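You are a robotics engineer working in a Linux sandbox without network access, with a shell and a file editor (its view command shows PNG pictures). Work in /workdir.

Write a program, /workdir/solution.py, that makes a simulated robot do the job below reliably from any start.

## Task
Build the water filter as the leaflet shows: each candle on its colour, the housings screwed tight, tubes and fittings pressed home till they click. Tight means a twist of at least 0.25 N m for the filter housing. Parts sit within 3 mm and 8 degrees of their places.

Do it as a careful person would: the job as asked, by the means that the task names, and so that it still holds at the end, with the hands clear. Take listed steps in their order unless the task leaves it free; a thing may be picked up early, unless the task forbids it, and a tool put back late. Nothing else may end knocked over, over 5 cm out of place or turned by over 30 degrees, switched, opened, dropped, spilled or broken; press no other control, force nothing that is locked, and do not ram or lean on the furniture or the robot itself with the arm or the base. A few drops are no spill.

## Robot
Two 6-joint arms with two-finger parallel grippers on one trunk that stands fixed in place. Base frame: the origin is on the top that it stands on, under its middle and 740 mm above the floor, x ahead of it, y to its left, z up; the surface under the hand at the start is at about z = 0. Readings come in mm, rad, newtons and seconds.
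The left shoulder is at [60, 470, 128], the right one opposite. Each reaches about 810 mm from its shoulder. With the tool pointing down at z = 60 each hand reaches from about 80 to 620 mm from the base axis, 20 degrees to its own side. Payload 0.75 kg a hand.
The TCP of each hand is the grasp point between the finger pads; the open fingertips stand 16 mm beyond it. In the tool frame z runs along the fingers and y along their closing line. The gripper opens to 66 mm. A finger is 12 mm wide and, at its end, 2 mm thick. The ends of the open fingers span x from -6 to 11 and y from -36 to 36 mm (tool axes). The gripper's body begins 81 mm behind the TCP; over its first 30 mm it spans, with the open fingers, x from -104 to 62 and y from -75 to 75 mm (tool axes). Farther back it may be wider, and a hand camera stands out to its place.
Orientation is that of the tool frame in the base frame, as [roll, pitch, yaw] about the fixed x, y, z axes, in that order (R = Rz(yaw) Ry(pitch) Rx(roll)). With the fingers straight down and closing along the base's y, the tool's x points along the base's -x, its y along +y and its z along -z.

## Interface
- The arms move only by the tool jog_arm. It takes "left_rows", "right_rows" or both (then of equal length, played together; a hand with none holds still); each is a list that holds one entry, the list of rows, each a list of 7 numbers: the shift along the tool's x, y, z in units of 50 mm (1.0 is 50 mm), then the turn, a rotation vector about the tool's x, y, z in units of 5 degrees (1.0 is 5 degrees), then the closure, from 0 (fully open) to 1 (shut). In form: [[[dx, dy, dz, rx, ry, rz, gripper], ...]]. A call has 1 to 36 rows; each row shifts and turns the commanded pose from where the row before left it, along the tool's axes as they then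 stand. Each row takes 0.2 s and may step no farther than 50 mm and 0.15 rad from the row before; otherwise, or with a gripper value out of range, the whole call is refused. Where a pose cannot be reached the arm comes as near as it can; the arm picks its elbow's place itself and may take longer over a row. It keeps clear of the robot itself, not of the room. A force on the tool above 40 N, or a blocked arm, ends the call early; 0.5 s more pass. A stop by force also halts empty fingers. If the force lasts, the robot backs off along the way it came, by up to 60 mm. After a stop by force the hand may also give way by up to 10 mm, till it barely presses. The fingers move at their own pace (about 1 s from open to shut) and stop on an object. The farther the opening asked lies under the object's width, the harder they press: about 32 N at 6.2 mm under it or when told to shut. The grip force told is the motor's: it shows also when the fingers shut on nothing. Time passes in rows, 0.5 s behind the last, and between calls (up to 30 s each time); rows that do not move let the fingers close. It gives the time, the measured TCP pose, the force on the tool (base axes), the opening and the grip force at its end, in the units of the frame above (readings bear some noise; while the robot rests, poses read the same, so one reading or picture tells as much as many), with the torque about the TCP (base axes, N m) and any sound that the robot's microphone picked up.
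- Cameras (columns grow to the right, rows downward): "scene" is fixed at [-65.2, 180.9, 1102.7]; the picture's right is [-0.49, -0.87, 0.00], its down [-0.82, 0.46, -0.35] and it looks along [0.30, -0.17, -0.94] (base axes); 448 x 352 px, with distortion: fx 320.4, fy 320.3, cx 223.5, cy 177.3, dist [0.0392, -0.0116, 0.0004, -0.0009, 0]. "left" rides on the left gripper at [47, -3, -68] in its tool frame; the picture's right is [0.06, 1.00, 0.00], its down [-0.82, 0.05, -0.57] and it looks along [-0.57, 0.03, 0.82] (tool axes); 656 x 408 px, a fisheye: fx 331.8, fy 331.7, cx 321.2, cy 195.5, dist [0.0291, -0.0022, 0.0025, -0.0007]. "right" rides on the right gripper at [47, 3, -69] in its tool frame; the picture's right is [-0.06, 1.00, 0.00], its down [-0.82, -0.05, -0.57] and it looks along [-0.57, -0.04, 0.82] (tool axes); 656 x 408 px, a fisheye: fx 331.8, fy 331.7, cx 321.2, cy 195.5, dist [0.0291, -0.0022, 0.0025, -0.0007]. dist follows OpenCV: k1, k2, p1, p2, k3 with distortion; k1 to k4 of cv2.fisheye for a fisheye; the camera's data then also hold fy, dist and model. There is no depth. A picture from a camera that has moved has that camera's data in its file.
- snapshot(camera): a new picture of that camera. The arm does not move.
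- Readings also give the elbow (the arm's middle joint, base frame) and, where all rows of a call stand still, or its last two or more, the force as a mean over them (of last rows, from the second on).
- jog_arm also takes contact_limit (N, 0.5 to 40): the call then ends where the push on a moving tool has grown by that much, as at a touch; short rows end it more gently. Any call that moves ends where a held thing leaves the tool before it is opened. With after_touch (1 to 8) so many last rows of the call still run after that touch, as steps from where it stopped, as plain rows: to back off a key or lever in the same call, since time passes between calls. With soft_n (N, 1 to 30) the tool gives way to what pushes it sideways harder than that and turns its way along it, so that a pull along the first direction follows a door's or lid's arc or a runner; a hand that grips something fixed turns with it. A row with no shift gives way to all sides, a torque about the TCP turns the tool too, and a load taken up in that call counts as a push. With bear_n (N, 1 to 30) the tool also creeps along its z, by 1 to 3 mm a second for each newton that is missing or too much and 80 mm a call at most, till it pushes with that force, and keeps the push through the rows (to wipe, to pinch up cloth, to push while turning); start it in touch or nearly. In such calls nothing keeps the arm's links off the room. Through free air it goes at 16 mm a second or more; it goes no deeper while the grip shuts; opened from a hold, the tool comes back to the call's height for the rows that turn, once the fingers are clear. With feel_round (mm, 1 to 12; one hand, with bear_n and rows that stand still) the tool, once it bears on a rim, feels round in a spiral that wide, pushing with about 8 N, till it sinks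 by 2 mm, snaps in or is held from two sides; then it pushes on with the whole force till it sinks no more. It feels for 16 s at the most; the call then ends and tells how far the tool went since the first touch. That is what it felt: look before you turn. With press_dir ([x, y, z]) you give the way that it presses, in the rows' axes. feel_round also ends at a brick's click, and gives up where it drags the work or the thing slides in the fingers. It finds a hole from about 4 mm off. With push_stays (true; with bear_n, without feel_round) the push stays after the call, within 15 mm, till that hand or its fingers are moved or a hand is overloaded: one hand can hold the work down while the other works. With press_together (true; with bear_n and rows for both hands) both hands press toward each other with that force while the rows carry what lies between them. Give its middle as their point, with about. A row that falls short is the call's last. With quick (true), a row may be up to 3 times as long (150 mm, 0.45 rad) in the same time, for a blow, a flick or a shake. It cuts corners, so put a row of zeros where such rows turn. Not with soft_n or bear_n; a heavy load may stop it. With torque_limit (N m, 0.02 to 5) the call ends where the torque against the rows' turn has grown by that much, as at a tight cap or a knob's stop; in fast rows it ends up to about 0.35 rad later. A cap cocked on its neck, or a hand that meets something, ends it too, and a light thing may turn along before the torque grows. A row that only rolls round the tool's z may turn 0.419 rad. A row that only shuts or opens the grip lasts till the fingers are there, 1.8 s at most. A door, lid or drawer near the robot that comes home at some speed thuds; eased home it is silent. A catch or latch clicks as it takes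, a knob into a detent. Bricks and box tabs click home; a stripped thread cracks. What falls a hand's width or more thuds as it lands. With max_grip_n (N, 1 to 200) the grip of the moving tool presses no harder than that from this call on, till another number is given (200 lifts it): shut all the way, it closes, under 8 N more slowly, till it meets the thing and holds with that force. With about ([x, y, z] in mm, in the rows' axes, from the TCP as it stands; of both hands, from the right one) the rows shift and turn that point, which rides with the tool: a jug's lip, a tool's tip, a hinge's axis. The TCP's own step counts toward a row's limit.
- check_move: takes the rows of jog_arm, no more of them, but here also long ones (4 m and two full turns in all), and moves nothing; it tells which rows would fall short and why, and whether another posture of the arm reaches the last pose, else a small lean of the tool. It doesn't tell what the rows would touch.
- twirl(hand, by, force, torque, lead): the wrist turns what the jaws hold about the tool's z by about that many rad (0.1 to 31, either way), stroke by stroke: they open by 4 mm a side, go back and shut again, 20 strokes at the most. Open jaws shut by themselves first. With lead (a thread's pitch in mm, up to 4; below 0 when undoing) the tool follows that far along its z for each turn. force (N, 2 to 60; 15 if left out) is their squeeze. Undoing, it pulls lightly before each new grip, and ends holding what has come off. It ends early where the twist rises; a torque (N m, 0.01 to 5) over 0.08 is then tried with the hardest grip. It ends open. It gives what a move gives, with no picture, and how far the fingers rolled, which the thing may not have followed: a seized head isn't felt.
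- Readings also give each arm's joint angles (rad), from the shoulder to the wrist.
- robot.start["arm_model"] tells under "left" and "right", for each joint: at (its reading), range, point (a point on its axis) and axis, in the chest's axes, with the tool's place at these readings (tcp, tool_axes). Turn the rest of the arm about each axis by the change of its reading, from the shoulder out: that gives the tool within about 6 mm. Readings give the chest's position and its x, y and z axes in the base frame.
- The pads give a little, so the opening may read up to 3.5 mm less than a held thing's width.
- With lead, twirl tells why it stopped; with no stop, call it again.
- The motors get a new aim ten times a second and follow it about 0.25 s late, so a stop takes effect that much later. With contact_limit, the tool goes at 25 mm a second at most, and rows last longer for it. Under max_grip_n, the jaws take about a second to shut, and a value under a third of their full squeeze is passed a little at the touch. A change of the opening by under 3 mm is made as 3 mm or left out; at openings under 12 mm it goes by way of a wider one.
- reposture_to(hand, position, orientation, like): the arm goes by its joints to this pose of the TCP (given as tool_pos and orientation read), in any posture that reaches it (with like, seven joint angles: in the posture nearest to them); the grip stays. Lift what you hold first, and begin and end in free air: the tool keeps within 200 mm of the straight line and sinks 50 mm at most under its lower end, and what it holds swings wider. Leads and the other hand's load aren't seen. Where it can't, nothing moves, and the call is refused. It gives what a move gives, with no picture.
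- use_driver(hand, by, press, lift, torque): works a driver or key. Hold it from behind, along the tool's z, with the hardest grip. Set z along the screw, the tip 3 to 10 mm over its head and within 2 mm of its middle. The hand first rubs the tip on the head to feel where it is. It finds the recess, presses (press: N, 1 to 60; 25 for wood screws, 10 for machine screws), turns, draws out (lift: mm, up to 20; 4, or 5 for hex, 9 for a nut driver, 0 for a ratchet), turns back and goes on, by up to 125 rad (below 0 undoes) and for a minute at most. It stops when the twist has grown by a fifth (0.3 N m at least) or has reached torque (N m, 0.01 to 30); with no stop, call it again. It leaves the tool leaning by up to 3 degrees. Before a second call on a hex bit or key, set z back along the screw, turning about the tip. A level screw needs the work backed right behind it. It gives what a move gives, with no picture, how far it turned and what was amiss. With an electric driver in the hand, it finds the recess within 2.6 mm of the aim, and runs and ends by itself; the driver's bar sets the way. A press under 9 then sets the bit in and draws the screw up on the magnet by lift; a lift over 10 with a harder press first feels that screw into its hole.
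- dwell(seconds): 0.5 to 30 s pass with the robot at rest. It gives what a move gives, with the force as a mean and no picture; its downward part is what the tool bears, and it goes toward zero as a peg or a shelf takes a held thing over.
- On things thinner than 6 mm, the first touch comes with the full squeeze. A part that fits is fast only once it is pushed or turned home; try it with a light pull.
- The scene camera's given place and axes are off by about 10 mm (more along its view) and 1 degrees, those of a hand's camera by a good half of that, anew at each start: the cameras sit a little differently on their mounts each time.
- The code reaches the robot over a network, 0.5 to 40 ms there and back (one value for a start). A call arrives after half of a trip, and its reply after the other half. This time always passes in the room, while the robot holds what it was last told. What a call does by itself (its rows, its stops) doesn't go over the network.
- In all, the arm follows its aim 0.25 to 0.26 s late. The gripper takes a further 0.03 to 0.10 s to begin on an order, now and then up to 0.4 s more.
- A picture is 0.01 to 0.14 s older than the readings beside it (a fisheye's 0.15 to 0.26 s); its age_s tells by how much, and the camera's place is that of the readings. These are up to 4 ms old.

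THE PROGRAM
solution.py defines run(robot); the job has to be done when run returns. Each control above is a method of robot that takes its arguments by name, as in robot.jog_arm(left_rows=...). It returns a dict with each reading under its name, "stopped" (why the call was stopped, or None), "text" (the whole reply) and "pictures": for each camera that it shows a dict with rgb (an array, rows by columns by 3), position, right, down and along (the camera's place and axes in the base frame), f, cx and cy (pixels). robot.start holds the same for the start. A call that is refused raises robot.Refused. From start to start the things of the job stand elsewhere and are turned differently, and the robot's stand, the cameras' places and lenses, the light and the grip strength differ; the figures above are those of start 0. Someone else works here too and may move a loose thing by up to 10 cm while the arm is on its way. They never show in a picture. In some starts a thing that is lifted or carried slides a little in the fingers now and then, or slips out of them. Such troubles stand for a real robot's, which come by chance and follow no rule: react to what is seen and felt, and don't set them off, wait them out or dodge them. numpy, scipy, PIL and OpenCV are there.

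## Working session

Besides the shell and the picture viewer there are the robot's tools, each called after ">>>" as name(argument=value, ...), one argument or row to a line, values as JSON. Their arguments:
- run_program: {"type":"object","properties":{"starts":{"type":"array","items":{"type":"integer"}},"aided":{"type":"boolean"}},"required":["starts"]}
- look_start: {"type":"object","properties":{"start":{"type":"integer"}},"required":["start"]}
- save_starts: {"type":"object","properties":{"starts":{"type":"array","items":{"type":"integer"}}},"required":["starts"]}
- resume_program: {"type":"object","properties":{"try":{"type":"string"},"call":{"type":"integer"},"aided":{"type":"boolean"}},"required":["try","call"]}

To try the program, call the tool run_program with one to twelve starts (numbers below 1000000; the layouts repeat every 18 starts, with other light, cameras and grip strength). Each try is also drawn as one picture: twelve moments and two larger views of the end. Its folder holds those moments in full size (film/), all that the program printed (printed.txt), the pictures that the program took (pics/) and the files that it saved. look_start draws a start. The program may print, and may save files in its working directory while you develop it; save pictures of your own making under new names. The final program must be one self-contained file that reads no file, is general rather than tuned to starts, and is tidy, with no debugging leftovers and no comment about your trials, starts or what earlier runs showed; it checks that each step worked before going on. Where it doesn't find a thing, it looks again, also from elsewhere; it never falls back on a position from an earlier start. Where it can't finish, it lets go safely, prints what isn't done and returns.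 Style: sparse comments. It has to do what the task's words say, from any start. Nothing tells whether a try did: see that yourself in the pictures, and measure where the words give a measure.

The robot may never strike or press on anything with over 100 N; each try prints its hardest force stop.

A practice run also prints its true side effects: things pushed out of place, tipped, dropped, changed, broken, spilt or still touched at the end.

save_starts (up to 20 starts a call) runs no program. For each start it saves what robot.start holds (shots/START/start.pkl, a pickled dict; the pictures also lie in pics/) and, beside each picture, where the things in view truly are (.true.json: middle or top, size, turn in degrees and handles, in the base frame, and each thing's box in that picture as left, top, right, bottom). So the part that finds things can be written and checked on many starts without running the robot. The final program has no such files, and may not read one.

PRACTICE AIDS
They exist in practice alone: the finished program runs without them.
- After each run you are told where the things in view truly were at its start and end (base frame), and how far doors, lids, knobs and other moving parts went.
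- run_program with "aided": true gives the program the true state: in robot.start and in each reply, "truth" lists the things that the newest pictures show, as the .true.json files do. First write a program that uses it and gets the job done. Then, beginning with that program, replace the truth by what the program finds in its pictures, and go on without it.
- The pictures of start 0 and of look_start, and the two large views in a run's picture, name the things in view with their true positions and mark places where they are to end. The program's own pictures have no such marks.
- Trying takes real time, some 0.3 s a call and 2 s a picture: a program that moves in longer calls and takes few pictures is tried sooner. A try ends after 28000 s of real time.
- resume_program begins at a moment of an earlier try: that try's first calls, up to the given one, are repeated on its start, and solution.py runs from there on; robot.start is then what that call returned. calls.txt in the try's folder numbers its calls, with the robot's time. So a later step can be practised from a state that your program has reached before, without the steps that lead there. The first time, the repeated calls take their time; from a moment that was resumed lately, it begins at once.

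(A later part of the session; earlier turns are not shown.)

```bash
cd /workdir && cat src/b_kit.py src/c_arm.py
```

```text
# ---------------------------------------------------------------- the kit

PLATE, DISC, COLLET = 30., 44., 47.8
NEAR_ROW, LEAFLET = -66.9, 425.
BOSSES = {'cream': 90., 'black': 0., 'green': -90.}
COLLETS = [(NEAR_ROW, y, 'blue') for y in (70, 20, -20, -70)] + [(NEAR_ROW, 120, 'black'), (0, 147.9, 'orange')]
HEAD_POSTS = ([(0, y, 23.5, PLATE, DISC) for y in BOSSES.values()] + [(0, y, 6, DISC, 56) for y in BOSSES.values()] +
              [(x, y, 8, PLATE, COLLET) for x, y, _ in COLLETS] + [(0, -147.9, 8, PLATE, COLLET), (NEAR_ROW, -120, 3, PLATE, 46)])


def plate_sides(z, colour):
    x0, x1, y = -89.9, 39.33, 169.7
    sides = [([x0, -y + 6, z], [x0, y - 6, z], [-1, 0, 0], 60), ([x1, -y + 6, z], [x1, y - 6, z], [1, 0, 0], 60),
             ([x0 + 6, y, z], [x1 - 6, y, z], [0, 1, 0], 30), ([x0 + 6, -y, z], [x1 - 6, -y, z], [0, -1, 0], 30)]
    return [line(*side, colour, 'wood') for side in sides]


def head_model(eye):
    edges = [circle([0, y, DISC], 19.9, 48, colour, 'grey') for colour, y in BOSSES.items()]
    for x, y, colour in COLLETS:
        edges.append(far(circle([x, y, COLLET], 7.88, 28, colour, 'grey'), eye, .1))
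        edges.append(near(circle([x, y, 45.5], 7.93, 28, colour, 'grey'), eye, .1))
    edges.append(far(circle([0, -147.9, COLLET], 5.2, 30, 'grey', 'dark', hole=True), eye, .1))
    return edges + [far(side, eye, 0) for side in plate_sides(28.17, 'white')] + [near(side, eye) for side in plate_sides(6.5, 'grey')]


def ring_model(eye):
    return flanks(circle([0, 0, 2], 26.2, 60, None).points, 2, eye, 'red')


def candle_model(colour):
    return lambda eye: [far(circle([0, 0, 75], 19.1, 60, 'white'), eye, 0), near(circle([0, 0, 70.2], 18.8, 60, None, colour), eye, .1),
                        circle([0, 0, 75], 6.3, 30, 'white', hole=True), *flanks(post(10, 66, 16), 18.5, eye, colour),
                        near(circle([0, 0, 5], 18.5, 60, colour), eye, .08)]


DOME = lathe((27.15, 18), (27.15, 88.3), (25.2, 92.7), (18.3, 96.8), (12.8, 99.2))
BUNG_CAP = lathe((12, 8.9), (12, 16), (11.6, 17))
KNOB = np.r_[lathe((14, 1), (14, 15.5), n=10), lathe((11, 19))]
BARREL = shift(z=33.3) @ turn('x', -90)
ELBOW = [lathe((8.1, 21.5), (8.3, 33), (8, 35.2), (7.2, 37.2), (5.9, 38.9), (4.2, 40.2), (2.1, 41)),
         apply(BARREL, lathe((8, 0), (8, 18.2), (7, 22.4)))]
COLLAR = lathe((8.15, 18), (8.15, 33.6), (4.5, 36.9))
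HOOK = np.r_[bend(26, 135, 26, 180, 90, 12), bend(38.5, 135, 26, 90, 0, 12), post(132, 125, 3, y=64.5)]


def tube_path(foot):
    return np.r_[[[0, 25, foot]], bend(14.6, 38.4, 10.4, 0, 90, 5), bend(-14.6, 38.4, 10.4, 90, 180, 5), [[0, -25, foot]]]


def bowl_model(eye):
    glass = outline([DOME], eye, 2, None)
    return [keep(glass, glass.points[:, 2] > 19), far(circle([0, 0, 14.15], 27.6, 90, 'blue', hole=True), eye, -.15)]


def housing_model(eye):
    return [near(circle([0, 0, 0], 28.2, 90, 'blue'), eye, .02), *bowl_model(eye)]


def knob_model(eye):
    """The knob's glossy side mirrors the ground, so only its top rim can be trusted."""
    edge = outline([KNOB], eye, .7, 'teal')
    return [keep(edge, edge.points[:, 2] > 12)]


def gauge_model(eye):
    return [circle([0, 0, 42], 18.3, 90, 'white', 'dark'), near(circle([0, 0, 26.7], 20, 60, None), eye, .05)]


def mouth_model(eye):
    return [circle([0, 0, 22.4], 4.7, 24, None, hole=True)] if unit(eye - 22.4 * UP)[2] > .3 else []


def elbow_model(eye):
    return [outline(ELBOW, eye, .9, 'amber'), *placed(mouth_model, BARREL)(eye)]


def shoulder_model(eye):
    """The spout is a mirror: what faces upward stands out best, which is the shoulder of its collar and its hook."""
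    edge, toward = outline([COLLAR[60:]], eye, .7, 'grey'), unit(eye * [1, 1, 0])
    beside = np.abs(edge.points @ np.cross(UP, toward)) > 5.3
    return [keep(edge, beside | (edge.points @ toward > 0)), near(circle([0, 0, 36.9], 4.5, 30, None), eye, .2)]


def spout_model(eye):
    return shoulder_model(eye) + flanks(HOOK, 4, eye, None)


def spout_foot_model(eye):
    edge = outline([COLLAR, lathe((3.55, -1.9), (4.45, -1), (4.5, 60))], eye, 1., None)
    return shoulder_model(eye) + [keep(edge, edge.points[:, 2] < 32.6)]


def disc(outer, inner=0.):
    return lambda x, y: np.maximum(np.hypot(x, y) - outer, inner - np.hypot(x, y) if inner else -outer)


def bar(y0, y1, radius):
    return lambda x, y: np.hypot(x, y - np.clip(y, y0, y1)) - radius


def cloud(points, radius):
    return [(x, y, radius, z - radius, z + radius) for x, y, z in points]


# A part's frame lies at the middle of its foot. model: its edges as it stands; whole: those with its stem free. rest: its pose
# where it is kept. mark: the material, the height and the shape of its top; yaws: the turns of that shape that differ; nudges:
# other poses that show much the same top. posts: upright cylinders (x, y, radius, bottom, top) that it fills.
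Kind = namedtuple('Kind', 'count model rest mark posts yaws nudges whole', defaults=([0], [], None))
KINDS = {
    'ring': Kind(3, ring_model, shift(z=16), ('red', 2, disc(28.5, 23.8)), [(0, 0, 28, 0, 4)]),
    **{colour + ' candle': Kind(1, candle_model(colour), shift(), ('white', 75, disc(18.5, 5.9)), [(0, 0, 18.5, 0, 75)]) for colour in BOSSES},
    'bung': Kind(3, body('yellow', 1.1, BUNG_CAP), shift(z=5), ('yellow', 14, disc(12.5)), [(0, 0, 12, 0, 17)]),
    'housing': Kind(3, housing_model, shift(), ('glass', 88, disc(27)), [(0, 0, 28, 0, 100)]),
    'tube': Kind(2, body('blue', 1.3, *pipe(tube_path(17.5), 4.75)), shift(z=5), ('blue', 49, bar(-24, 24, 5)),
                 [(0, y, 5, 0 if abs(y) > 20 else 44, 53) for y in np.linspace(-25, 25, 7)], range(-90, 90, 15),
                 [shift(y=8), shift(y=-8)], body('blue', 1., *pipe(tube_path(0), 4.75))),
    'gauge': Kind(1, gauge_model, shift(z=5), ('white', 42, disc(18.3)), [(0, 0, 20, 0, 42)]),
    'elbow': Kind(1, elbow_model, shift(z=4.5) @ turn('x', -4), ('orange', 33, bar(0, 15, 8)), [(0, 0, 8, 0, 41), (0, 15, 8, 25, 41)],
                  range(-180, 180, 30), [shift(y=7) @ turn('z', yaw) @ shift(y=-7) for yaw in (180, 35, -35, 145, -145, 70, -70, 110, -110)]),
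    'knob': Kind(1, knob_model, shift(), ('teal', 12, disc(14)), [(0, 0, 13.5, 0, 19)], [0], [turn('z', 12), turn('z', 24)]),
    'spout': Kind(1, shoulder_model, shift(z=5) @ turn('x', -2), None,
                  [(0, 0, 8.5, 0, 35), (0, 0, 5, 35, 135), *cloud(HOOK[::2], 5.5)], whole=spout_foot_model),
}


def with_underside(model, radius):
    return lambda eye: model(eye) + [circle([0, 0, 0], radius, 20, None)] * bool(unit(eye)[2] < -.25)


def lying_candle_model(colour):
    def model(eye):
        ends = outline([lathe((19, 0), (19, 75))], eye, 2, 'white')
        return [keep(ends, np.abs(ends.points[:, 2] - 37.5) > 34), *flanks(post(8, 67, 26), 18.5, eye, colour),
                seam(18.8, 4.8, -1, eye, colour), seam(18.8, 70.2, 1, eye, colour)]
    return model


def lying_housing_model(eye):
    edge = outline([DOME, lathe((28.2, 0), (28.2, 14))], eye, 2, None)
    return [keep(edge, edge.points[:, 2] > 19), keep(edge._replace(inner='blue'), edge.points[:, 2] < 13), seam(28, 14.2, 1, eye, 'blue')]


def lying_gauge_model(eye):
    return [outline([lathe((20, 26.7), (20, 42))], eye, 2.5, None)] + gauge_model(eye)[:int(unit(eye - 42 * UP)[2] > .1)]


# How a part looks after a fall. colour, middle: its most telling patch and how far up it that lies; tilts: those it may rest at.
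Fallen = namedtuple('Fallen', 'model colour middle tilts')
FALLEN = {
    'ring': Fallen(ring_model, 'red', 2, (0, 22, 42)),
    **{colour + ' candle': Fallen(lying_candle_model(colour), colour, 37.5, (0, 65, 90)) for colour in BOSSES},
    'bung': Fallen(with_underside(body('yellow', 1.1, BUNG_CAP, lathe((5, 0), (5.8, 1.5), (5.8, 9))), 5.3), 'yellow', 11, (0, 49, 90, 180)),
    'housing': Fallen(lying_housing_model, 'blue', 7, (0, 70, 90, 110)),
    'tube': Fallen(body('blue', 2., *pipe(tube_path(0), 4.75)), 'blue', 33, (0, 60, 90, 120)),
    'gauge': Fallen(lying_gauge_model, 'white', 42, (0, 58)),
    'elbow': Fallen(body('amber', 1.3, *ELBOW, lathe((4.6, -1), (4.6, 22))), 'orange', 27, (0, 90, -90)),
    'knob': Fallen(with_underside(body('teal', 1., KNOB), 3), 'teal', 9.5, (0, 90, 180)),
}


def merit(found):
    return found.hits - .7 * (found.tried - found.hits)


def fallen_candidates(picture, fallen, spots):
    """Poses about these spots in which the outline of a fallen part best encloses its colours."""
    steps, matches, guesses = np.array(list(product(range(-24, 25, 3), repeat=2))), {}, []
    for spot, tilt, yaw in product(spots, fallen.tilts, range(0, 360, 15)):
        T, score = upright(spot, yaw) @ turn('y', tilt) @ shift(z=-fallen.middle), np.zeros(len(steps))
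        seen = inv(picture.camera) @ T
        for edge, side in product(fallen.model(inv(seen)[:3, 3]), (1, -1)):
            if edge.inner not in matches:
                matches[edge.inner] = cv2.GaussianBlur(np.float32(tint(picture.img, edge.inner)), (0, 0), 1.5)
            edge = keep(edge, picture.shows(apply(seen, edge.points)))
            u, v = (picture.project(apply(seen, edge.points - 2 * side * edge.outward)).round().astype(int)[:, None] + steps).T
            score += side * matches[edge.inner].take(v * picture.free.shape[1] + u, mode='clip').sum(1)
        pixel = picture.project(apply(inv(picture.camera), spot)) + steps[score.argmax()]
        guesses.append((score.max(), tilt, pose(p=picture.on_level(pixel, spot[2]) - spot) @ T))
    guesses.sort(key=lambda guess: -guess[0])
    return [T for tilt in fallen.tilts for _, _, T in [guess for guess in guesses if guess[1] == tilt][:5]]


def candidates(picture, kind):
    """Poses at which the picture shows the top of such a part."""
    colour, height, shape = kind.mark
    colours, seen, spots = picture.plan_view(kind.rest[2, 3] + height)
    match = (tint(colours, colour) * seen).astype(np.float32)
    x, y = np.meshgrid(*[np.arange(-34., 35, 2)] * 2)
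    scores = []
    for yaw in np.radians(kind.yaws):
        gap = shape(x * np.cos(yaw) + y * np.sin(yaw), y * np.cos(yaw) - x * np.sin(yaw))
        inside, beside = gap < 0, (gap > 1) & (gap < 6)
        beside = beside / np.maximum(np.hypot(x, y), 3) ** 2
        scores.append(cv2.filter2D(match, -1, inside / inside.sum() - beside / beside.sum()))
    best, which, found = np.max(scores, 0), np.argmax(scores, 0), []
    while best.max() > .38 and len(found) < 7:
        peak = np.unravel_index(best.argmax(), best.shape)
        found.append(upright(spots[peak], kind.yaws[which[peak]]) @ pose(kind.rest[:3, :3]) @ shift(z=-height))
        best[np.linalg.norm(spots - spots[peak], axis=-1) < 30] = 0
    return found


def refine(picture, model, T, sigma, reaches=(10, 6, 3, 2), nudges=(), enough=.7):
    return best_fit([(picture, picture.camera, model)], T, sigma, reaches, nudges, enough)


def find_border(pictures, heading, beyond, longest):
    """The nearest straight end of the wooden top toward a heading: a frame with x across it, and its seen length."""
    way, points = turn('z', heading)[:3, 0], []
    for picture in pictures:
        colours, seen, spots = picture.plan_view(0.)
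        wood, pale = (seen & (tint(colours, name) > .4) for name in ('wood', 'grey'))
        step = -np.round(way[1::-1]).astype(int)
        ends = wood & ~np.roll(wood, step, (0, 1)) & np.roll(pale, 8 * step, (0, 1)) & (spots @ way > beyond)
        points.append(spots[ends])
    points, lines = np.concatenate(points), []
    for yaw in heading + np.arange(-25, 25.1, 1):
        x, y, _ = apply(turn('z', -yaw), points).T
        for level in np.unique(np.round(x / 4) * 4):
            along = np.unique(np.round(y[np.abs(x - level) < 4] / 4)) * 4
            if len(along) > 35:
                along = max((along[(along >= first) & (along < first + longest)] for first in along), key=len)
                lines.append((len(along) - .15 * level / np.cos(np.radians(yaw - heading)), yaw, level, along[1], along[-2]))
    if not lines:
        return None, 0
    _, yaw, level, first, last = max(lines)
    return turn('z', yaw) @ shift(level, (first + last) / 2), last - first


# ---------------------------------------------------------------- the arms

JOINTS = [0, 1, 3, 4, 5, 6]
DOWN = pose(np.diag([-1., 1., -1.]))
OPEN = 66.
PLAY = np.array([4.5, 7.5, 7.3, 2.4, .8, 3.6]) / 1000
STIFFNESS = np.array([320., 320., 320., 55., 55., 55.]) * 1000


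def hand_at(p, yaw=0., lean=0., bank=0.):
    """Fingers down; lean swings them ahead about their closing line, bank swings them sideways."""
    return upright(p, yaw) @ turn('x', bank) @ turn('y', -lean) @ DOWN


class Arm:
    def __init__(self, robot, side):
        self.robot, self.side = robot, side
        start = robot.start
        model = start['arm_model'][side]
        self.axes = unit(np.array(model['axis'], float)[JOINTS])
        self.points = np.array(model['point'], float)[JOINTS] + start['chest position']
        self.zero = np.array(model['at'])[JOINTS]
        self.limits = np.array(model['range'])[JOINTS]
        self.home = pose(Rotation.from_matrix(np.array(model['tool_axes']).T).as_matrix(),
                         np.add(model['tcp'], start['chest position']))
        self.offsets, self.base, self.slack = np.zeros(6), np.zeros(3), np.zeros(6)
        self.heard, self.cast = '', None
        self.read(start)
        self.closure = 1 - min(self.width / OPEN, 1.)
        shot = start['pictures'][side]
        axes = Rotation.from_matrix(np.array([shot['right'], shot['down'], shot['along']]).T).as_matrix()
        self.mount = inv(self.tool) @ pose(axes, shot['position'])

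    def links(self, q):
        T, axes, points = np.eye(4), [], []
        for axis, point, angle in zip(self.axes, self.points, q - self.zero):
            axes.append(T[:3, :3] @ axis)
            points.append(apply(T, point))
            R = rot(axis * angle)
            T = T @ pose(R, point - R @ point)
        return T @ self.home, np.array(axes), np.array(points)

    def chain(self, q):
        T, axes, points = self.links(q)
        return T, np.c_[np.cross(axes, T[:3, 3] - points), axes].T

    def bones(self, q):
        """The crook of the upper arm, and points along the forearm."""
        _, axes, points = self.links(q)
        crook = points[1] + .98 * rot(-.2 * axes[1]) @ (points[2] - points[1])
        return np.r_[[crook], np.linspace(points[2], points[4], 5)]

    def solve(self, T, q):
        for _ in range(40):
            now, J = self.chain(q)
            miss = np.r_[T[:3, 3] - now[:3, 3], 200 * rotvec(T[:3, :3] @ now[:3, :3].T)]
            if np.abs(miss).max() < .005:
                return q
            J[3:] *= 200
            step = np.linalg.solve(J.T @ J + 4 * np.eye(6), J.T @ miss)
            q = q + step * min(1., .5 / np.abs(step).max())
        return None

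    def true_pose(self, q):
        return pose(p=self.base) @ self.chain(q + self.offsets)[0]

    def joints_for(self, T):
        """Joint readings that put the fingers at T, elbow up and wrist unflipped; None if there are none."""
        T = pose(p=-self.base) @ T
        wrist = T[:3, 3] - 200 * T[:3, 2] - self.points[1]
        heading = np.arctan2(wrist[1], wrist[0])
        sign = self.axes[0, 2]
        twist = (heading - np.arctan2(-T[0, 1], T[1, 1]) + np.pi) % (2 * np.pi) - np.pi
        q = self.solve(T, np.array([sign * heading, 0, 1.6, 0, 1.4, sign * twist]))
        if q is None:
            return None
        q = q - self.offsets
        inside = (q > self.limits[:, 0] + .04).all() and (q < self.limits[:, 1] - .04).all()
        return q if inside else None

    def read(self, reply):
        self.reply = reply
        told = pose(Rotation.from_euler('xyz', reply[self.side + '_orientation']).as_matrix(), reply[self.side + '_tool_pos'])
        coarse = np.array(reply[self.side + '_joint angles'])[JOINTS]
        q = self.solve(told, coarse)
        self.q = coarse if q is None or np.abs(q - coarse).max() > .01 else q
        self.width = reply[self.side + '_gripper_width']
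        self.force, self.torque = np.array(reply[self.side + '_force']), np.array(reply[self.side + '_torque'])
        self.heard += reply.get('heard') or ''

    @property
    def tool(self):
        return self.true_pose(self.q)

    def jog(self, rows, **options):
        for k in range(0, len(rows), 36):
            self.read(self.robot.jog_arm(**{self.side + '_rows': [rows[k:k + 36]]}, **options))
            if self.reply['stopped']:
                break
        return self.reply

    def still(self, n):
        return [[0., 0., 0., 0., 0., 0., self.closure]] * n

    def rows(self, A, B, stride):
        way, spin = B[:3, 3] - A[:3, 3], rotvec(A[:3, :3].T @ B[:3, :3])
        n = max(1, int(np.ceil(max(np.linalg.norm(way) / stride, np.linalg.norm(spin) / .14))))
        return [[*map(float, (A[:3, :3] @ rot(spin * k / n)).T @ way / n / 50), *map(float, np.degrees(spin) / n / 5), self.closure]
                for k in range(n)]

    def drive(self, goals, stride, wait=0, **options):
        """Runs through joint goals in straight lines, taking up the play that friction leaves in each joint."""
        before, aim = self.q, self.chain(self.q + self.slack)[0]
        q, slack, rows = self.q, self.slack, []
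        for goal in goals:
            (A, _), (B, J) = self.chain(q), self.chain(goal)
            ending = np.linalg.lstsq(J, np.r_[B[:3, 3] - A[:3, 3], rotvec(B[:3, :3] @ A[:3, :3].T)], rcond=None)[0]
            moves = np.abs(ending) > 4e-4
            slack = np.where(moves, np.sign(ending) * np.maximum(PLAY, np.sign(ending) * slack), slack)
            target = self.chain(goal + slack)[0]
            rows += self.rows(aim, target, stride)
            q, aim = goal, target
        self.jog(rows + self.still(wait), **options)
        ran = np.abs(self.q - before) > .002
        left = np.clip(q + slack - self.q, -1.6 * PLAY, 1.6 * PLAY)
        self.slack = np.where(ran & moves, np.sign(ending) * PLAY, left)
        if self.reply['stopped']:
            self.slack = np.zeros(6)
        return self.reply['stopped']

    def move(self, *path, stride=40., wait=0, **options):
        goals = [self.joints_for(T) for T in path]
        if any(goal is None for goal in goals):
            raise Trouble('a pose is out of reach')
        return self.drive(goals, stride, wait, **options)

    def reach(self, *path, **options):
        if self.move(*path, **options):
            raise Trouble('the %s arm was stopped' % self.side)

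    def back_off(self, distance):
        """Draws back along the fingers, as far as the arm can."""
        way = (self.tool @ shift(z=-share * distance) for share in (1, .8, .6, .4, .2))
        self.move(next((T for T in way if self.joints_for(T) is not None), self.tool), stride=10)

    def push(self, rows, **options):
        self.jog(self.still(rows), **options)
        self.slack = np.zeros(6)

    def bear(self, force, point):
        """Winds the soft joints up so that a point of the tool pushes with this force alone."""
        T, J = self.chain(self.q)
        wanted = np.r_[force + self.force, np.cross(T[:3, :3] @ point, force) + 1000 * self.torque]
        self.jog(self.rows(T, self.chain(self.q + J.T @ wanted / STIFFNESS)[0], 3.))
        self.slack = np.zeros(6)

    def may_go(self, T):
        """Whether the robot lets the hand come down to T, which it may refuse beside its own plinth."""
        inward = (self.points[1] - T[:3, 3]) * [1, 1, 0]
        if np.linalg.norm(inward) > 230:
            return True
        T = pose(p=3 * unit(inward) - 2 * UP) @ T
        goals = [self.joints_for(goal) for goal in (shift(z=200 - T[2, 3]) @ T, T @ shift(z=-50), T)]
        if any(q is None for q in goals):
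            return False
        poses = [self.chain(q)[0] for q in (*np.linspace(self.q, goals[0], 4), *goals[1:])]
        rows = [[*map(float, to_vec(inv(a) @ b) / spread(50, 5)), .4] for a, b in zip(poses, poses[1:])]
        return 'fall short' not in self.robot.check_move(**{self.side + '_rows': [rows]})['text']

    def settle(self, T, tip=(0, 0, 15), within=.5, height=1., tries=8):
        """Brings a point of the tool to where pose T puts it; small errors are left to the finer wrist joints."""
        tip = np.asarray(tip, float)
        for _ in range(tries):
            now = self.tool
            miss = np.r_[apply(T, tip) - apply(now, tip), rotvec(T[:3, :3] @ now[:3, :3].T)]
            if np.hypot(*miss[:2]) < within and abs(miss[2]) < height and np.linalg.norm(miss[3:]) < .015:
                return True
            J = self.chain(self.q + self.offsets)[1]
            J[:3] += np.cross(J[3:].T, now[:3, :3] @ tip).T
            weight = np.array([1, 1, .6 * within / height, 30, 30, 30])
            J, miss = J * weight[:, None], miss * weight
            best = None
            for used in ([3, 4], [3, 4, 5], [0, 3, 4, 5], [1, 3, 4, 5], [2, 3, 4, 5], [1, 2, 3, 4, 5], [0, 1, 2, 3, 4, 5]):
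                step = np.zeros(6)
                step[used] = np.linalg.lstsq(J[:, used], miss, rcond=None)[0]
                cost = np.sum((J @ step - miss) ** 2) + np.sum((J[:, used] * .0008) ** 2)
                if best is None or cost < best[0]:
                    best = cost, step
            if self.drive([self.q + best[1]], 10.):
                return False
        return False

    def grip(self, width, **options):
        self.closure = float(np.clip(1 - width / OPEN, 0, 1))
        self.jog(self.still(2), **options)
        return self.width

    def look(self, masked=True):
        self.jog(self.still(1))
        reply = self.robot.snapshot(camera=self.side)
        self.heard += reply.get('heard') or ''
        picture = Picture(reply['pictures'][self.side], self.tool, self.mount, self.width, self.cast)
        picture.q = self.q
        if masked:
            picture.mask_fingers()
        return picture
```

```bash
cd /workdir && cat src/d_calib.py src/e_room.py
```

```text
# ---------------------------------------------------------------- calibration

def find_head(picture):
    """The filter head, from its green and its cream seat."""
    spots = {colour: [picture.on_level(b.mean(0), DISC) for b in picture.blobs(colour, 120)] for colour in ('green', 'cream')}
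    best = Fit(None, 0, 0)
    for green in spots['green']:
        for cream in spots['cream']:
            way = cream - green
            if abs(np.linalg.norm(way) - 180) < 25:
                guess = upright((green + cream) / 2 * [1, 1, 0], np.degrees(np.arctan2(-way[0], way[1])))
                found = fit([(picture, picture.camera, head_model)], guess, spread(20, 6), (20, 12, 6, 3, 2))
                if found.hits > best.hits:
                    best = found
    return best


def fit_mount(arm, pictures):
    """Where the camera really sits, from the outlines of the fingers."""
    views = [(p, np.eye(4), finger_model(p.width)) for p in pictures]
    given = inv(arm.mount)
    best = max((fit(views, given, spread(8, .5), (24, 12, 6, 3, 2), start=nudge @ given) for nudge in [np.eye(4), *around(6, 4)]),
               key=lambda found: found.hits)
    if best.hits < .45 * best.tried:
        raise Trouble('the fingers are not seen clearly')
    arm.mount = inv(best.T)


def fit_joints(arm, sightings, head, head_known):
    """Joint offsets that make all sightings of the head agree; returns the head's pose."""
    loose, tight = spread(50, 10), spread(2, .5)
    sure = np.r_[np.radians([1 if head_known else .01, .6, .6, 2, 2, 3]), (2, 2, 3) if head_known else (.01, .01, 3)]

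    def misses(x):
        arm.offsets, arm.base = x[:6], x[6:9]
        T = upright([*x[9:11], 0], x[11]) if not head_known else head
        out = [to_vec(inv(arm.true_pose(q) @ arm.mount) @ T @ inv(seen)) / spread(.5, .15) for q, seen in sightings]
        return np.r_[np.ravel(out), x[:9] / sure]

    x = least_squares(misses, np.r_[arm.offsets, arm.base, head[:2, 3], yaw_of(head)], loss='soft_l1', x_scale=[.01] * 6 + [1] * 6).x
    arm.offsets, arm.base = x[:6], x[6:9]
    return head if head_known else upright([*x[9:11], 0], x[11])


SURVEYS = {
    'right': [((-25, -10, 200), 0, 0, 0), ((-70, -60, 150), 0, 20, 0), ((-10, -110, 160), 80, 0, 0), ((-10, 20, 150), 55, 25, 0),
              ((-30, 80, 160), -50, 0, 0), ((-50, 0, 160), 0, -10, -20)],
    'left': [((-20, 200, 230), -80, 10, 0), ((-50, 130, 205), -70, 28, 0), ((-70, 150, 205), -20, 10, -20), ((-10, 170, 205), -120, 10, 0),
             ((-10, 190, 205), -85, 0, 0)],
}


def calibrate(arm, head=None):
    """Looks at the head and the fingers from several sides to learn the camera's mount and the joints' offsets."""
    known = head is not None
    if not known:
        for spot in ((280, -170, 240), (280, -260, 240), (260, -80, 240), (210, -170, 260), (350, -170, 240)):
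            arm.move(hand_at(spot), wait=1)
            found = find_head(arm.look(masked=False))
            if found.hits > 150:
                head = upright(found.T[:3, 3] * [1, 1, 0], yaw_of(found.T))
                break
        else:
            raise Trouble('the filter head is not found')
    pictures = []
    for k, (spot, *angles) in enumerate(SURVEYS[arm.side]):
        T = head @ hand_at(spot, *angles)
        while arm.joints_for(T) is None and np.linalg.norm(T[:3, 3] - arm.points[1]) > 400:
            T = pose(p=10 * unit((arm.points[1] - T[:3, 3]) * [1, 1, 0])) @ T
        arm.closure = (0., .45, 0., .3, 0., .15)[k]
        arm.move(T, wait=2)
        pictures.append(arm.look(masked=False))
    arm.cast = np.median([picture.cast for picture in pictures], 0)
    fit_mount(arm, pictures)
    for picture in pictures:
        picture.mount = arm.mount
        picture.mask_fingers()
    for _ in range(2):
        sightings = []
        for picture in pictures:
            picture.tool = arm.true_pose(picture.q)
            view = [(picture, picture.camera, head_model)]
            found = fit(view, head, spread(20, 6), (20, 12, 6, 3, 2))
            if found.hits < .6 * found.tried:
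                found = max(found, find_head(picture), key=lambda f: f.hits)
            if found.hits > max(110, .5 * found.tried):
                sightings.append((picture.q, inv(picture.camera) @ found.T))
                head = fit_joints(arm, sightings, head, known)
        if len(sightings) == len(pictures):
            break
    if len(sightings) < 3:
        raise Trouble('the %s arm could not be calibrated' % arm.side)
    return head


# ---------------------------------------------------------------- the work place

def posts_at(T, posts):
    posts = np.array(posts, float)
    feet, tops = apply(T, posts[:, [0, 1, 3]]), apply(T, posts[:, [0, 1, 4]])
    return np.c_[(feet + tops)[:, :2] / 2, posts[:, 2], np.sort([feet[:, 2], tops[:, 2]], 0).T]


class Part:
    def __init__(self, name):
        self.name, self.sort, self.kind = name, name.split()[-1], KINDS[name]
        self.T = self.hold = self.source = self.place = None
        self.moved = self.fitted = self.done = False
        self.slide = np.eye(4)

    def posts(self, T=None):
        return posts_at(self.T if T is None else T, self.kind.posts)

    def points(self):
        return np.concatenate([circle([x, y, z], r, 8 if r > 10 else 3, None).points for x, y, r, *ends in self.kind.posts for z in ends])


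def block(xs, ys, zs):
    return np.array(np.meshgrid(*(np.linspace(a, b, int(abs(b - a) / 22) + 2) for a, b in (xs, ys, zs)))).reshape(3, -1).T


BODY = np.concatenate([block((-20, 20), (-77, 77), (-75, -105)), block((-38, 30), (-17, 17), (-87, -135)),
                       block((45, 62), (-10, 10), (-68, -97)), block((-30, 30), (-30, 30), (-160, -225))[::2],
                       apply(shift(-98, 0, -95) @ turn('y', 27), block((0, 40), (-26, 26), (0, -34)))])


def hand_points(width):
    points = []
    for z in (15, 5, -8, -22, -38, -55, -72):
        back, front = np.interp(z, (-72, -55, 15), (-20, -28, -1.2)), np.interp(z, (-72, -55, -38, 15), (20, 30, 20, 8.7))
        faces = np.interp(z, (-55, 15), (6.5, 0)), np.interp(z, (-55, -38, 15), (28, 25, 2))
        points += [(x, side * (width / 2 + y), z) for x in np.linspace(back, front, 3) for y in faces for side in (-1, 1)]
    return np.r_[points, BODY]


class Room:
    """What is known of the things on the table."""

    def __init__(self, arms):
        self.parts = [Part(name) for name, kind in KINDS.items() for _ in range(kind.count)]
        self.fixed = [(0, 0, 55, 0, 100), (0, 0, 28, 0, 600)] + [(*arm.points[0, :2], 60, 0, 150) for arm in arms]
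        self.wall = self.leaflet = self.head = None
        self.rack_yaw = self.tray_yaw = 0.
        self.head_lost = False

    def posts(self, without=None):
        others = [part.posts() for part in self.parts if part.T is not None and part.hold is None and part is not without]
        return np.concatenate([self.fixed, posts_at(self.head, HEAD_POSTS), *others])

    def screens(self, without=None):
        """The fitted parts, as posts that hide what lies behind them."""
        return [post + ([0, 0, -2.5, 0, -11] if part.name == 'housing' else [0, 0, 1, 0, 0])
                for part in self.parts if part.fitted and part.name != 'ring' and part is not without for post in part.posts()]

    def assembly(self, eye):
        """The edges of the head and of the housings that are tight on it."""
        housings = [placed(bowl_model, part.place) for part in self.parts if part.done and part.name == 'housing']
        return head_model(eye) + [edge for model in housings for edge in model(eye)]

    def move_head(self, T):
        T = upright(T[:3, 3] * [1, 1, 0], yaw_of(T))
        for part in self.parts:
            if part.fitted:
                part.T = T @ inv(self.head) @ part.T
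        self.head = T

    def gaps(self, points, posts):
        across = np.hypot(points[:, :1] - posts[:, 0], points[:, 1:2] - posts[:, 1]) - posts[:, 2]
        over = np.maximum(posts[:, 3] - points[:, 2:], points[:, 2:] - posts[:, 4])
        gaps = (np.hypot(across.clip(0), over.clip(0)) + np.maximum(across, over).clip(None, 0)).min(1)
        if self.wall is not None:
            gaps = np.minimum(gaps, 4 - apply(inv(self.wall), points)[:, 0])
        if self.leaflet is not None:
            x, y, z = apply(inv(self.leaflet[0] @ turn('y', 26)), points).T
            gaps = np.minimum(gaps, np.max([-x, np.abs(y) - self.leaflet[1], z - 295], 0))
        return gaps

    def spare(self, T, hand, posts):
        """The least room that the hand has at T, less a margin that grows toward the wrist."""
        points = apply(T, hand)
        gaps = np.minimum(self.gaps(points, posts), np.where(hand[:, 2] < -45, points[:, 2] - 35, np.inf))
        return (gaps - np.interp(hand[:, 2], (-90, 15), (8, 1.5))).min()

    def elbow_room(self, arm, q):
        return self.gaps(arm.bones(q), np.array(self.fixed[:2])).min() - 45

    def update(self, picture):
        """Takes over the places of the loose parts that a picture shows, and returns these parts."""
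        picture, sightings, seen = picture.behind(self.screens()), [], []
        loose = [part for part in self.parts if not part.fitted and part.hold is None and part.kind.mark]
        for name, kind in {part.name: part.kind for part in loose}.items():
            for T in candidates(picture, kind):
                found = refine(picture, kind.model, T, spread((8, 8, 2), (.5, .5, 10)), (6, 3, 2), kind.nudges, .8)
                whole = sum(len(edge.points) for edge in kind.model(apply(inv(found.T), picture.camera[:3, 3])))
                if found.hits > .55 * whole and apart(found.T, picture.camera) < 340:
                    sightings.append((found.hits / whole, name, found.T))
        sightings.sort(key=lambda s: -s[0])
        sightings = [s for k, s in enumerate(sightings) if all(apart(s[2], t[2]) > (44 if s[1] == t[1] == 'tube' else 24) for t in sightings[:k])]
        for limit in (30, 140, np.inf):
            for sighting in list(sightings):
                distances = {part: 150 if part.T is None else apart(part.T, sighting[2]) for part in loose
                             if part.name == sighting[1] and part not in seen}
                part = min(distances, key=distances.get, default=None)
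                if part and distances[part] < min(limit, 151):
                    part.T = sighting[2]
                    seen.append(part)
                    sightings = [s for s in sightings if s is not sighting]
        rings = [part.T for part in seen if part.name == 'ring']
        if len(rings) > 1:
            self.rack_yaw = np.degrees(np.arctan2(*(rings[0] - rings[1])[1::-1, 3]))
        for T in rings:
            T[:] = upright(T[:3, 3], self.rack_yaw)
        self.read_tray(seen)
        return seen

    def confirm(self, picture, part):
        """Whether a part that was let go of is still about where it was left."""
        model = spout_model if part.name == 'spout' else part.kind.model
        nudges = [turn('z', yaw) for yaw in (8, -8, 16, -16, 24, -24)] + around(5)
        found = refine(picture.behind(self.screens(part)), model, part.T, spread((5, 5, 2), (2, 2, 10)), (8, 5, 3, 2), nudges, .6)
        log(' confirm', picture.n, dg(inv(part.T) @ found.T), found.hits, found.tried)
        if found.hits > max(.55 * found.tried, 25):
            part.T = found.T
            return True
        return False

    def without_others(self, picture, part):
        """A picture less the parts that are known to stand in it."""
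        others = [other.posts() + [0, 0, 1.5, 0, 0] for other in self.parts if other.T is not None and other is not part and other.hold is None]
        return picture.behind(np.concatenate([self.fixed, *others]))

    def sight_fallen(self, picture, part):
        """The likely poses of a fallen part in a picture, the best one first."""
        fallen, picture = FALLEN[part.name], self.without_others(picture, part)
        blobs = [blob for blob in picture.blobs(fallen.colour, 60) if len(blob) < 15000]
        spots = [picture.on_level(blob.mean(0), 15) for blob in sorted(blobs, key=len, reverse=True)]
        spots = [spot for spot in spots if spot[1] < 230 and self.gaps(spot[None], np.array(self.fixed))[0] > -10 and
                 np.linalg.norm(spot - picture.camera[:3, 3]) < 400]
        fits = [refine(picture, fallen.model, T, spread(10, 12), (8, 5, 3, 2)) for T in fallen_candidates(picture, fallen, spots[:5])]
        return sorted((found for found in fits if merit(found) > 12), key=merit, reverse=True)

    def read_tray(self, seen):
        """The gauge and the elbow tell how their tray is turned, and where in it the spout stands."""
        gauge, elbow, spout = (next(part for part in self.parts if part.name == name) for name in ('gauge', 'elbow', 'spout'))
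        if gauge in seen and elbow in seen and abs(apart(gauge.T, elbow.T) - 60.4) < 6:
            self.tray_yaw = np.degrees(np.arctan2(*(elbow.T - gauge.T)[1::-1, 3])) + 53.4
        elif elbow in seen and abs(yaw_of(turn('z', -self.tray_yaw) @ elbow.T)) > 7:
            self.tray_yaw = yaw_of(elbow.T)
        if gauge in seen:
            gauge.T = upright(gauge.T[:3, 3], self.tray_yaw)
        for part, offset in ((elbow, (51, -.8)), (gauge, (87, -49.3))):
            if part in seen and not spout.moved:
                spout.T = upright(part.T[:3, 3] * [1, 1, 0], self.tray_yaw) @ shift(*offset) @ spout.kind.rest


def apart(A, B):
    return np.linalg.norm(A[:2, 3] - B[:2, 3])


def strain(room, arm, T):
    """How awkward a pose is for an arm."""
    stretch = np.linalg.norm(T[:3, 3] - 200 * T[:3, 2] - arm.points[1])
    q = arm.joints_for(T) if stretch < 600 else None
    if q is None or room.elbow_room(arm, q) < 0:
        return np.inf
    wrist, *sides = np.linalg.norm((apply(T, [(0, 0, -200), (0, 57, -49), (0, 0, -49), (0, -57, -49)]) - arm.points[1])[:, :2], axis=1)
    excess = np.maximum([(stretch - 500) / 30, (170 - wrist) / 30, (150 - min(sides)) / 7, (.7 - abs(q[4])) / .1], 0)
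    return np.sum(excess ** 2) + (q[5] / 1.2) ** 2 + q[3] ** 2


def cost(room, arm, poses, hand, posts, bound=np.inf):
    total = 0.
    for T in poses:
        spare = room.spare(T, hand, posts)
        total += ((max(14 - spare, 0) / 6) ** 2 + 30 * max(-spare, 0)) / len(poses)
    for T in poses:
        total += strain(room, arm, T) / len(poses) if total < bound else 0
    if total < bound and T[2, 3] < 160 and strain(room, arm, raised(arm, T, 160)) == np.inf:
        total += 50
    return total


def raised(arm, T, level):
    """T brought up to a level, and toward the shoulder or nearer to upright if it has to be."""
    T = shift(z=max(level - T[2, 3], 0)) @ T
    inward = unit((arm.points[1] - T[:3, 3] + 200 * T[:3, 2]) * [1, 1, 0])
    for _ in range(20):
        if np.linalg.norm(T[:3, 3] - 200 * T[:3, 2] - arm.points[1]) > 599.9:
            T = pose(p=5 * inward) @ T
    leaning = (pose(rot(share * np.cross(T[:3, 2], -UP)) @ T[:3, :3], T[:3, 3]) for share in (0, .2, .4))
    return next((U for U in leaning if arm.joints_for(U) is not None), T)


def straight(arm, first, last):
    """Joint goals that carry the tool along a straight line; None if it cannot go there."""
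    A, B = arm.true_pose(first), arm.true_pose(last)
    steps = int(np.abs(last - first).max() / .12 + apart(A, B) / 50) + 2
    way = [arm.joints_for(pose(arm.true_pose(q)[:3, :3], p)) for q, p in zip(np.linspace(first, last, steps), np.linspace(A[:3, 3], B[:3, 3], steps))]
    return None if any(q is None for q in way) or np.abs(np.diff(way, axis=0)).max() > .4 else way


def crossings(arm, start, goal):
    """Ways from above one pose to above another: the direct ones from low to high, then those round by the middle of the table."""
    for detour, level in [*product([None], range(60, 361, 30)), *product((60, 120), (180, 240, 300))]:
        corners = [raised(arm, start, level), raised(arm, goal, level)]
        if detour:
            corners[1:1] = [raised(arm, pose(p=detour * unit(([330, -200, 0] - T[:3, 3]) * [2, 1, 0])) @ T, level) for T in corners]
        if apart(corners[0], start) > 12:
            corners[:0] = [raised(arm, start, height) for height in np.linspace(start[2, 3], level, 4)[1:-1]]
        corners = [arm.joints_for(T) for T in corners]
        if any(q is None for q in corners):
            continue
        legs = list(zip(corners, corners[1:]))
        yield [q for a, b in legs for q in np.linspace(a, b, int(np.abs((b - a) * [2.5, 2, 2, 1, 1, 1]).max() / .12) + 2)]
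        lines = [straight(arm, a, b) for a, b in legs]
        if all(lines):
            yield sum(lines, [])


def travel(room, arm, goal, part=None):
    """Goes up, over and down to a pose, on the first way that is clear for the hand and what it holds."""
    posts, hand, start = room.posts(part), hand_points(max(arm.width, OPEN * (1 - arm.closure))), arm.tool
    load = apply(part.hold, part.points()) if part else hand[:12]
    last, best = arm.joints_for(goal), (-12, None)
    floor = 45 if all(other.fitted for other in room.parts if other.name == 'housing') else 100
    ends = [min(room.spare(T, hand, posts), 0) for T in (start, goal)]

    def spare(T):
        away = min(apart(T, start), apart(T, goal), 40)
        wanted = min(10, *(end + .1 * np.linalg.norm(T[:3, 3] - E[:3, 3]) * (away > 5) for end, E in zip(ends, (start, goal))))
        below = min(room.gaps(apply(T, load), posts).min(), apply(T, load)[:, 2].min() - floor) - .4 * away if away > 5 else np.inf
        return min(room.spare(T, hand, posts) - wanted, below)

    for over in crossings(arm, start, goal) if last is not None else ():
        poses, least = [arm.true_pose(q) for q in over], np.inf
        for T in poses + [*np.linspace(start, poses[0], 5)[1:-1], *np.linspace(goal, poses[-1], 5)[1:-1]]:
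            least = min(least, spare(T)) if least > best[0] else least
        if least > best[0] + 1:
            least = min(least, *(room.elbow_room(arm, q) for q in over))
        if least > best[0] + 1:
            best = least, [*over[:-1:2], over[-1], last]
        if best[0] > -1:
            break
    way = best[1]
    if way is None:
        raise Trouble('there is no clear way for the %s arm' % arm.side)
    if best[0] < -1: log(' tight way', best[0])  #dev
    if arm.drive([q for q, before in zip(way, [arm.q] + way) if np.abs(q - before).max() > 1e-4] or way[-1:], 45., wait=1):
        raise Trouble('the %s arm met something on its way' % arm.side)


def vantage(room, arm, spot, height=275, best_lean=0):
    """A good pose from which to look down on a spot."""
    hand, posts, best = hand_points(OPEN), room.posts(), (np.inf, None)
    for lean in (0, 15, 30, -15):
        for yaw in range(-180, 180, 20):
            T = hand_at([*spot[:2], 0], yaw, lean)
            sight = T[:3, :3] @ [-.33, 0, 1]
            T[:3, 3] += sight * height / sight[2] - T[:3, :3] @ arm.mount[:3, 3]
            score = ((lean - best_lean) / 15) ** 2 + cost(room, arm, [T], hand, posts, best[0])
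            if score < best[0]:
                best = score, T
    return best[1] if best[0] < 60 else None
```

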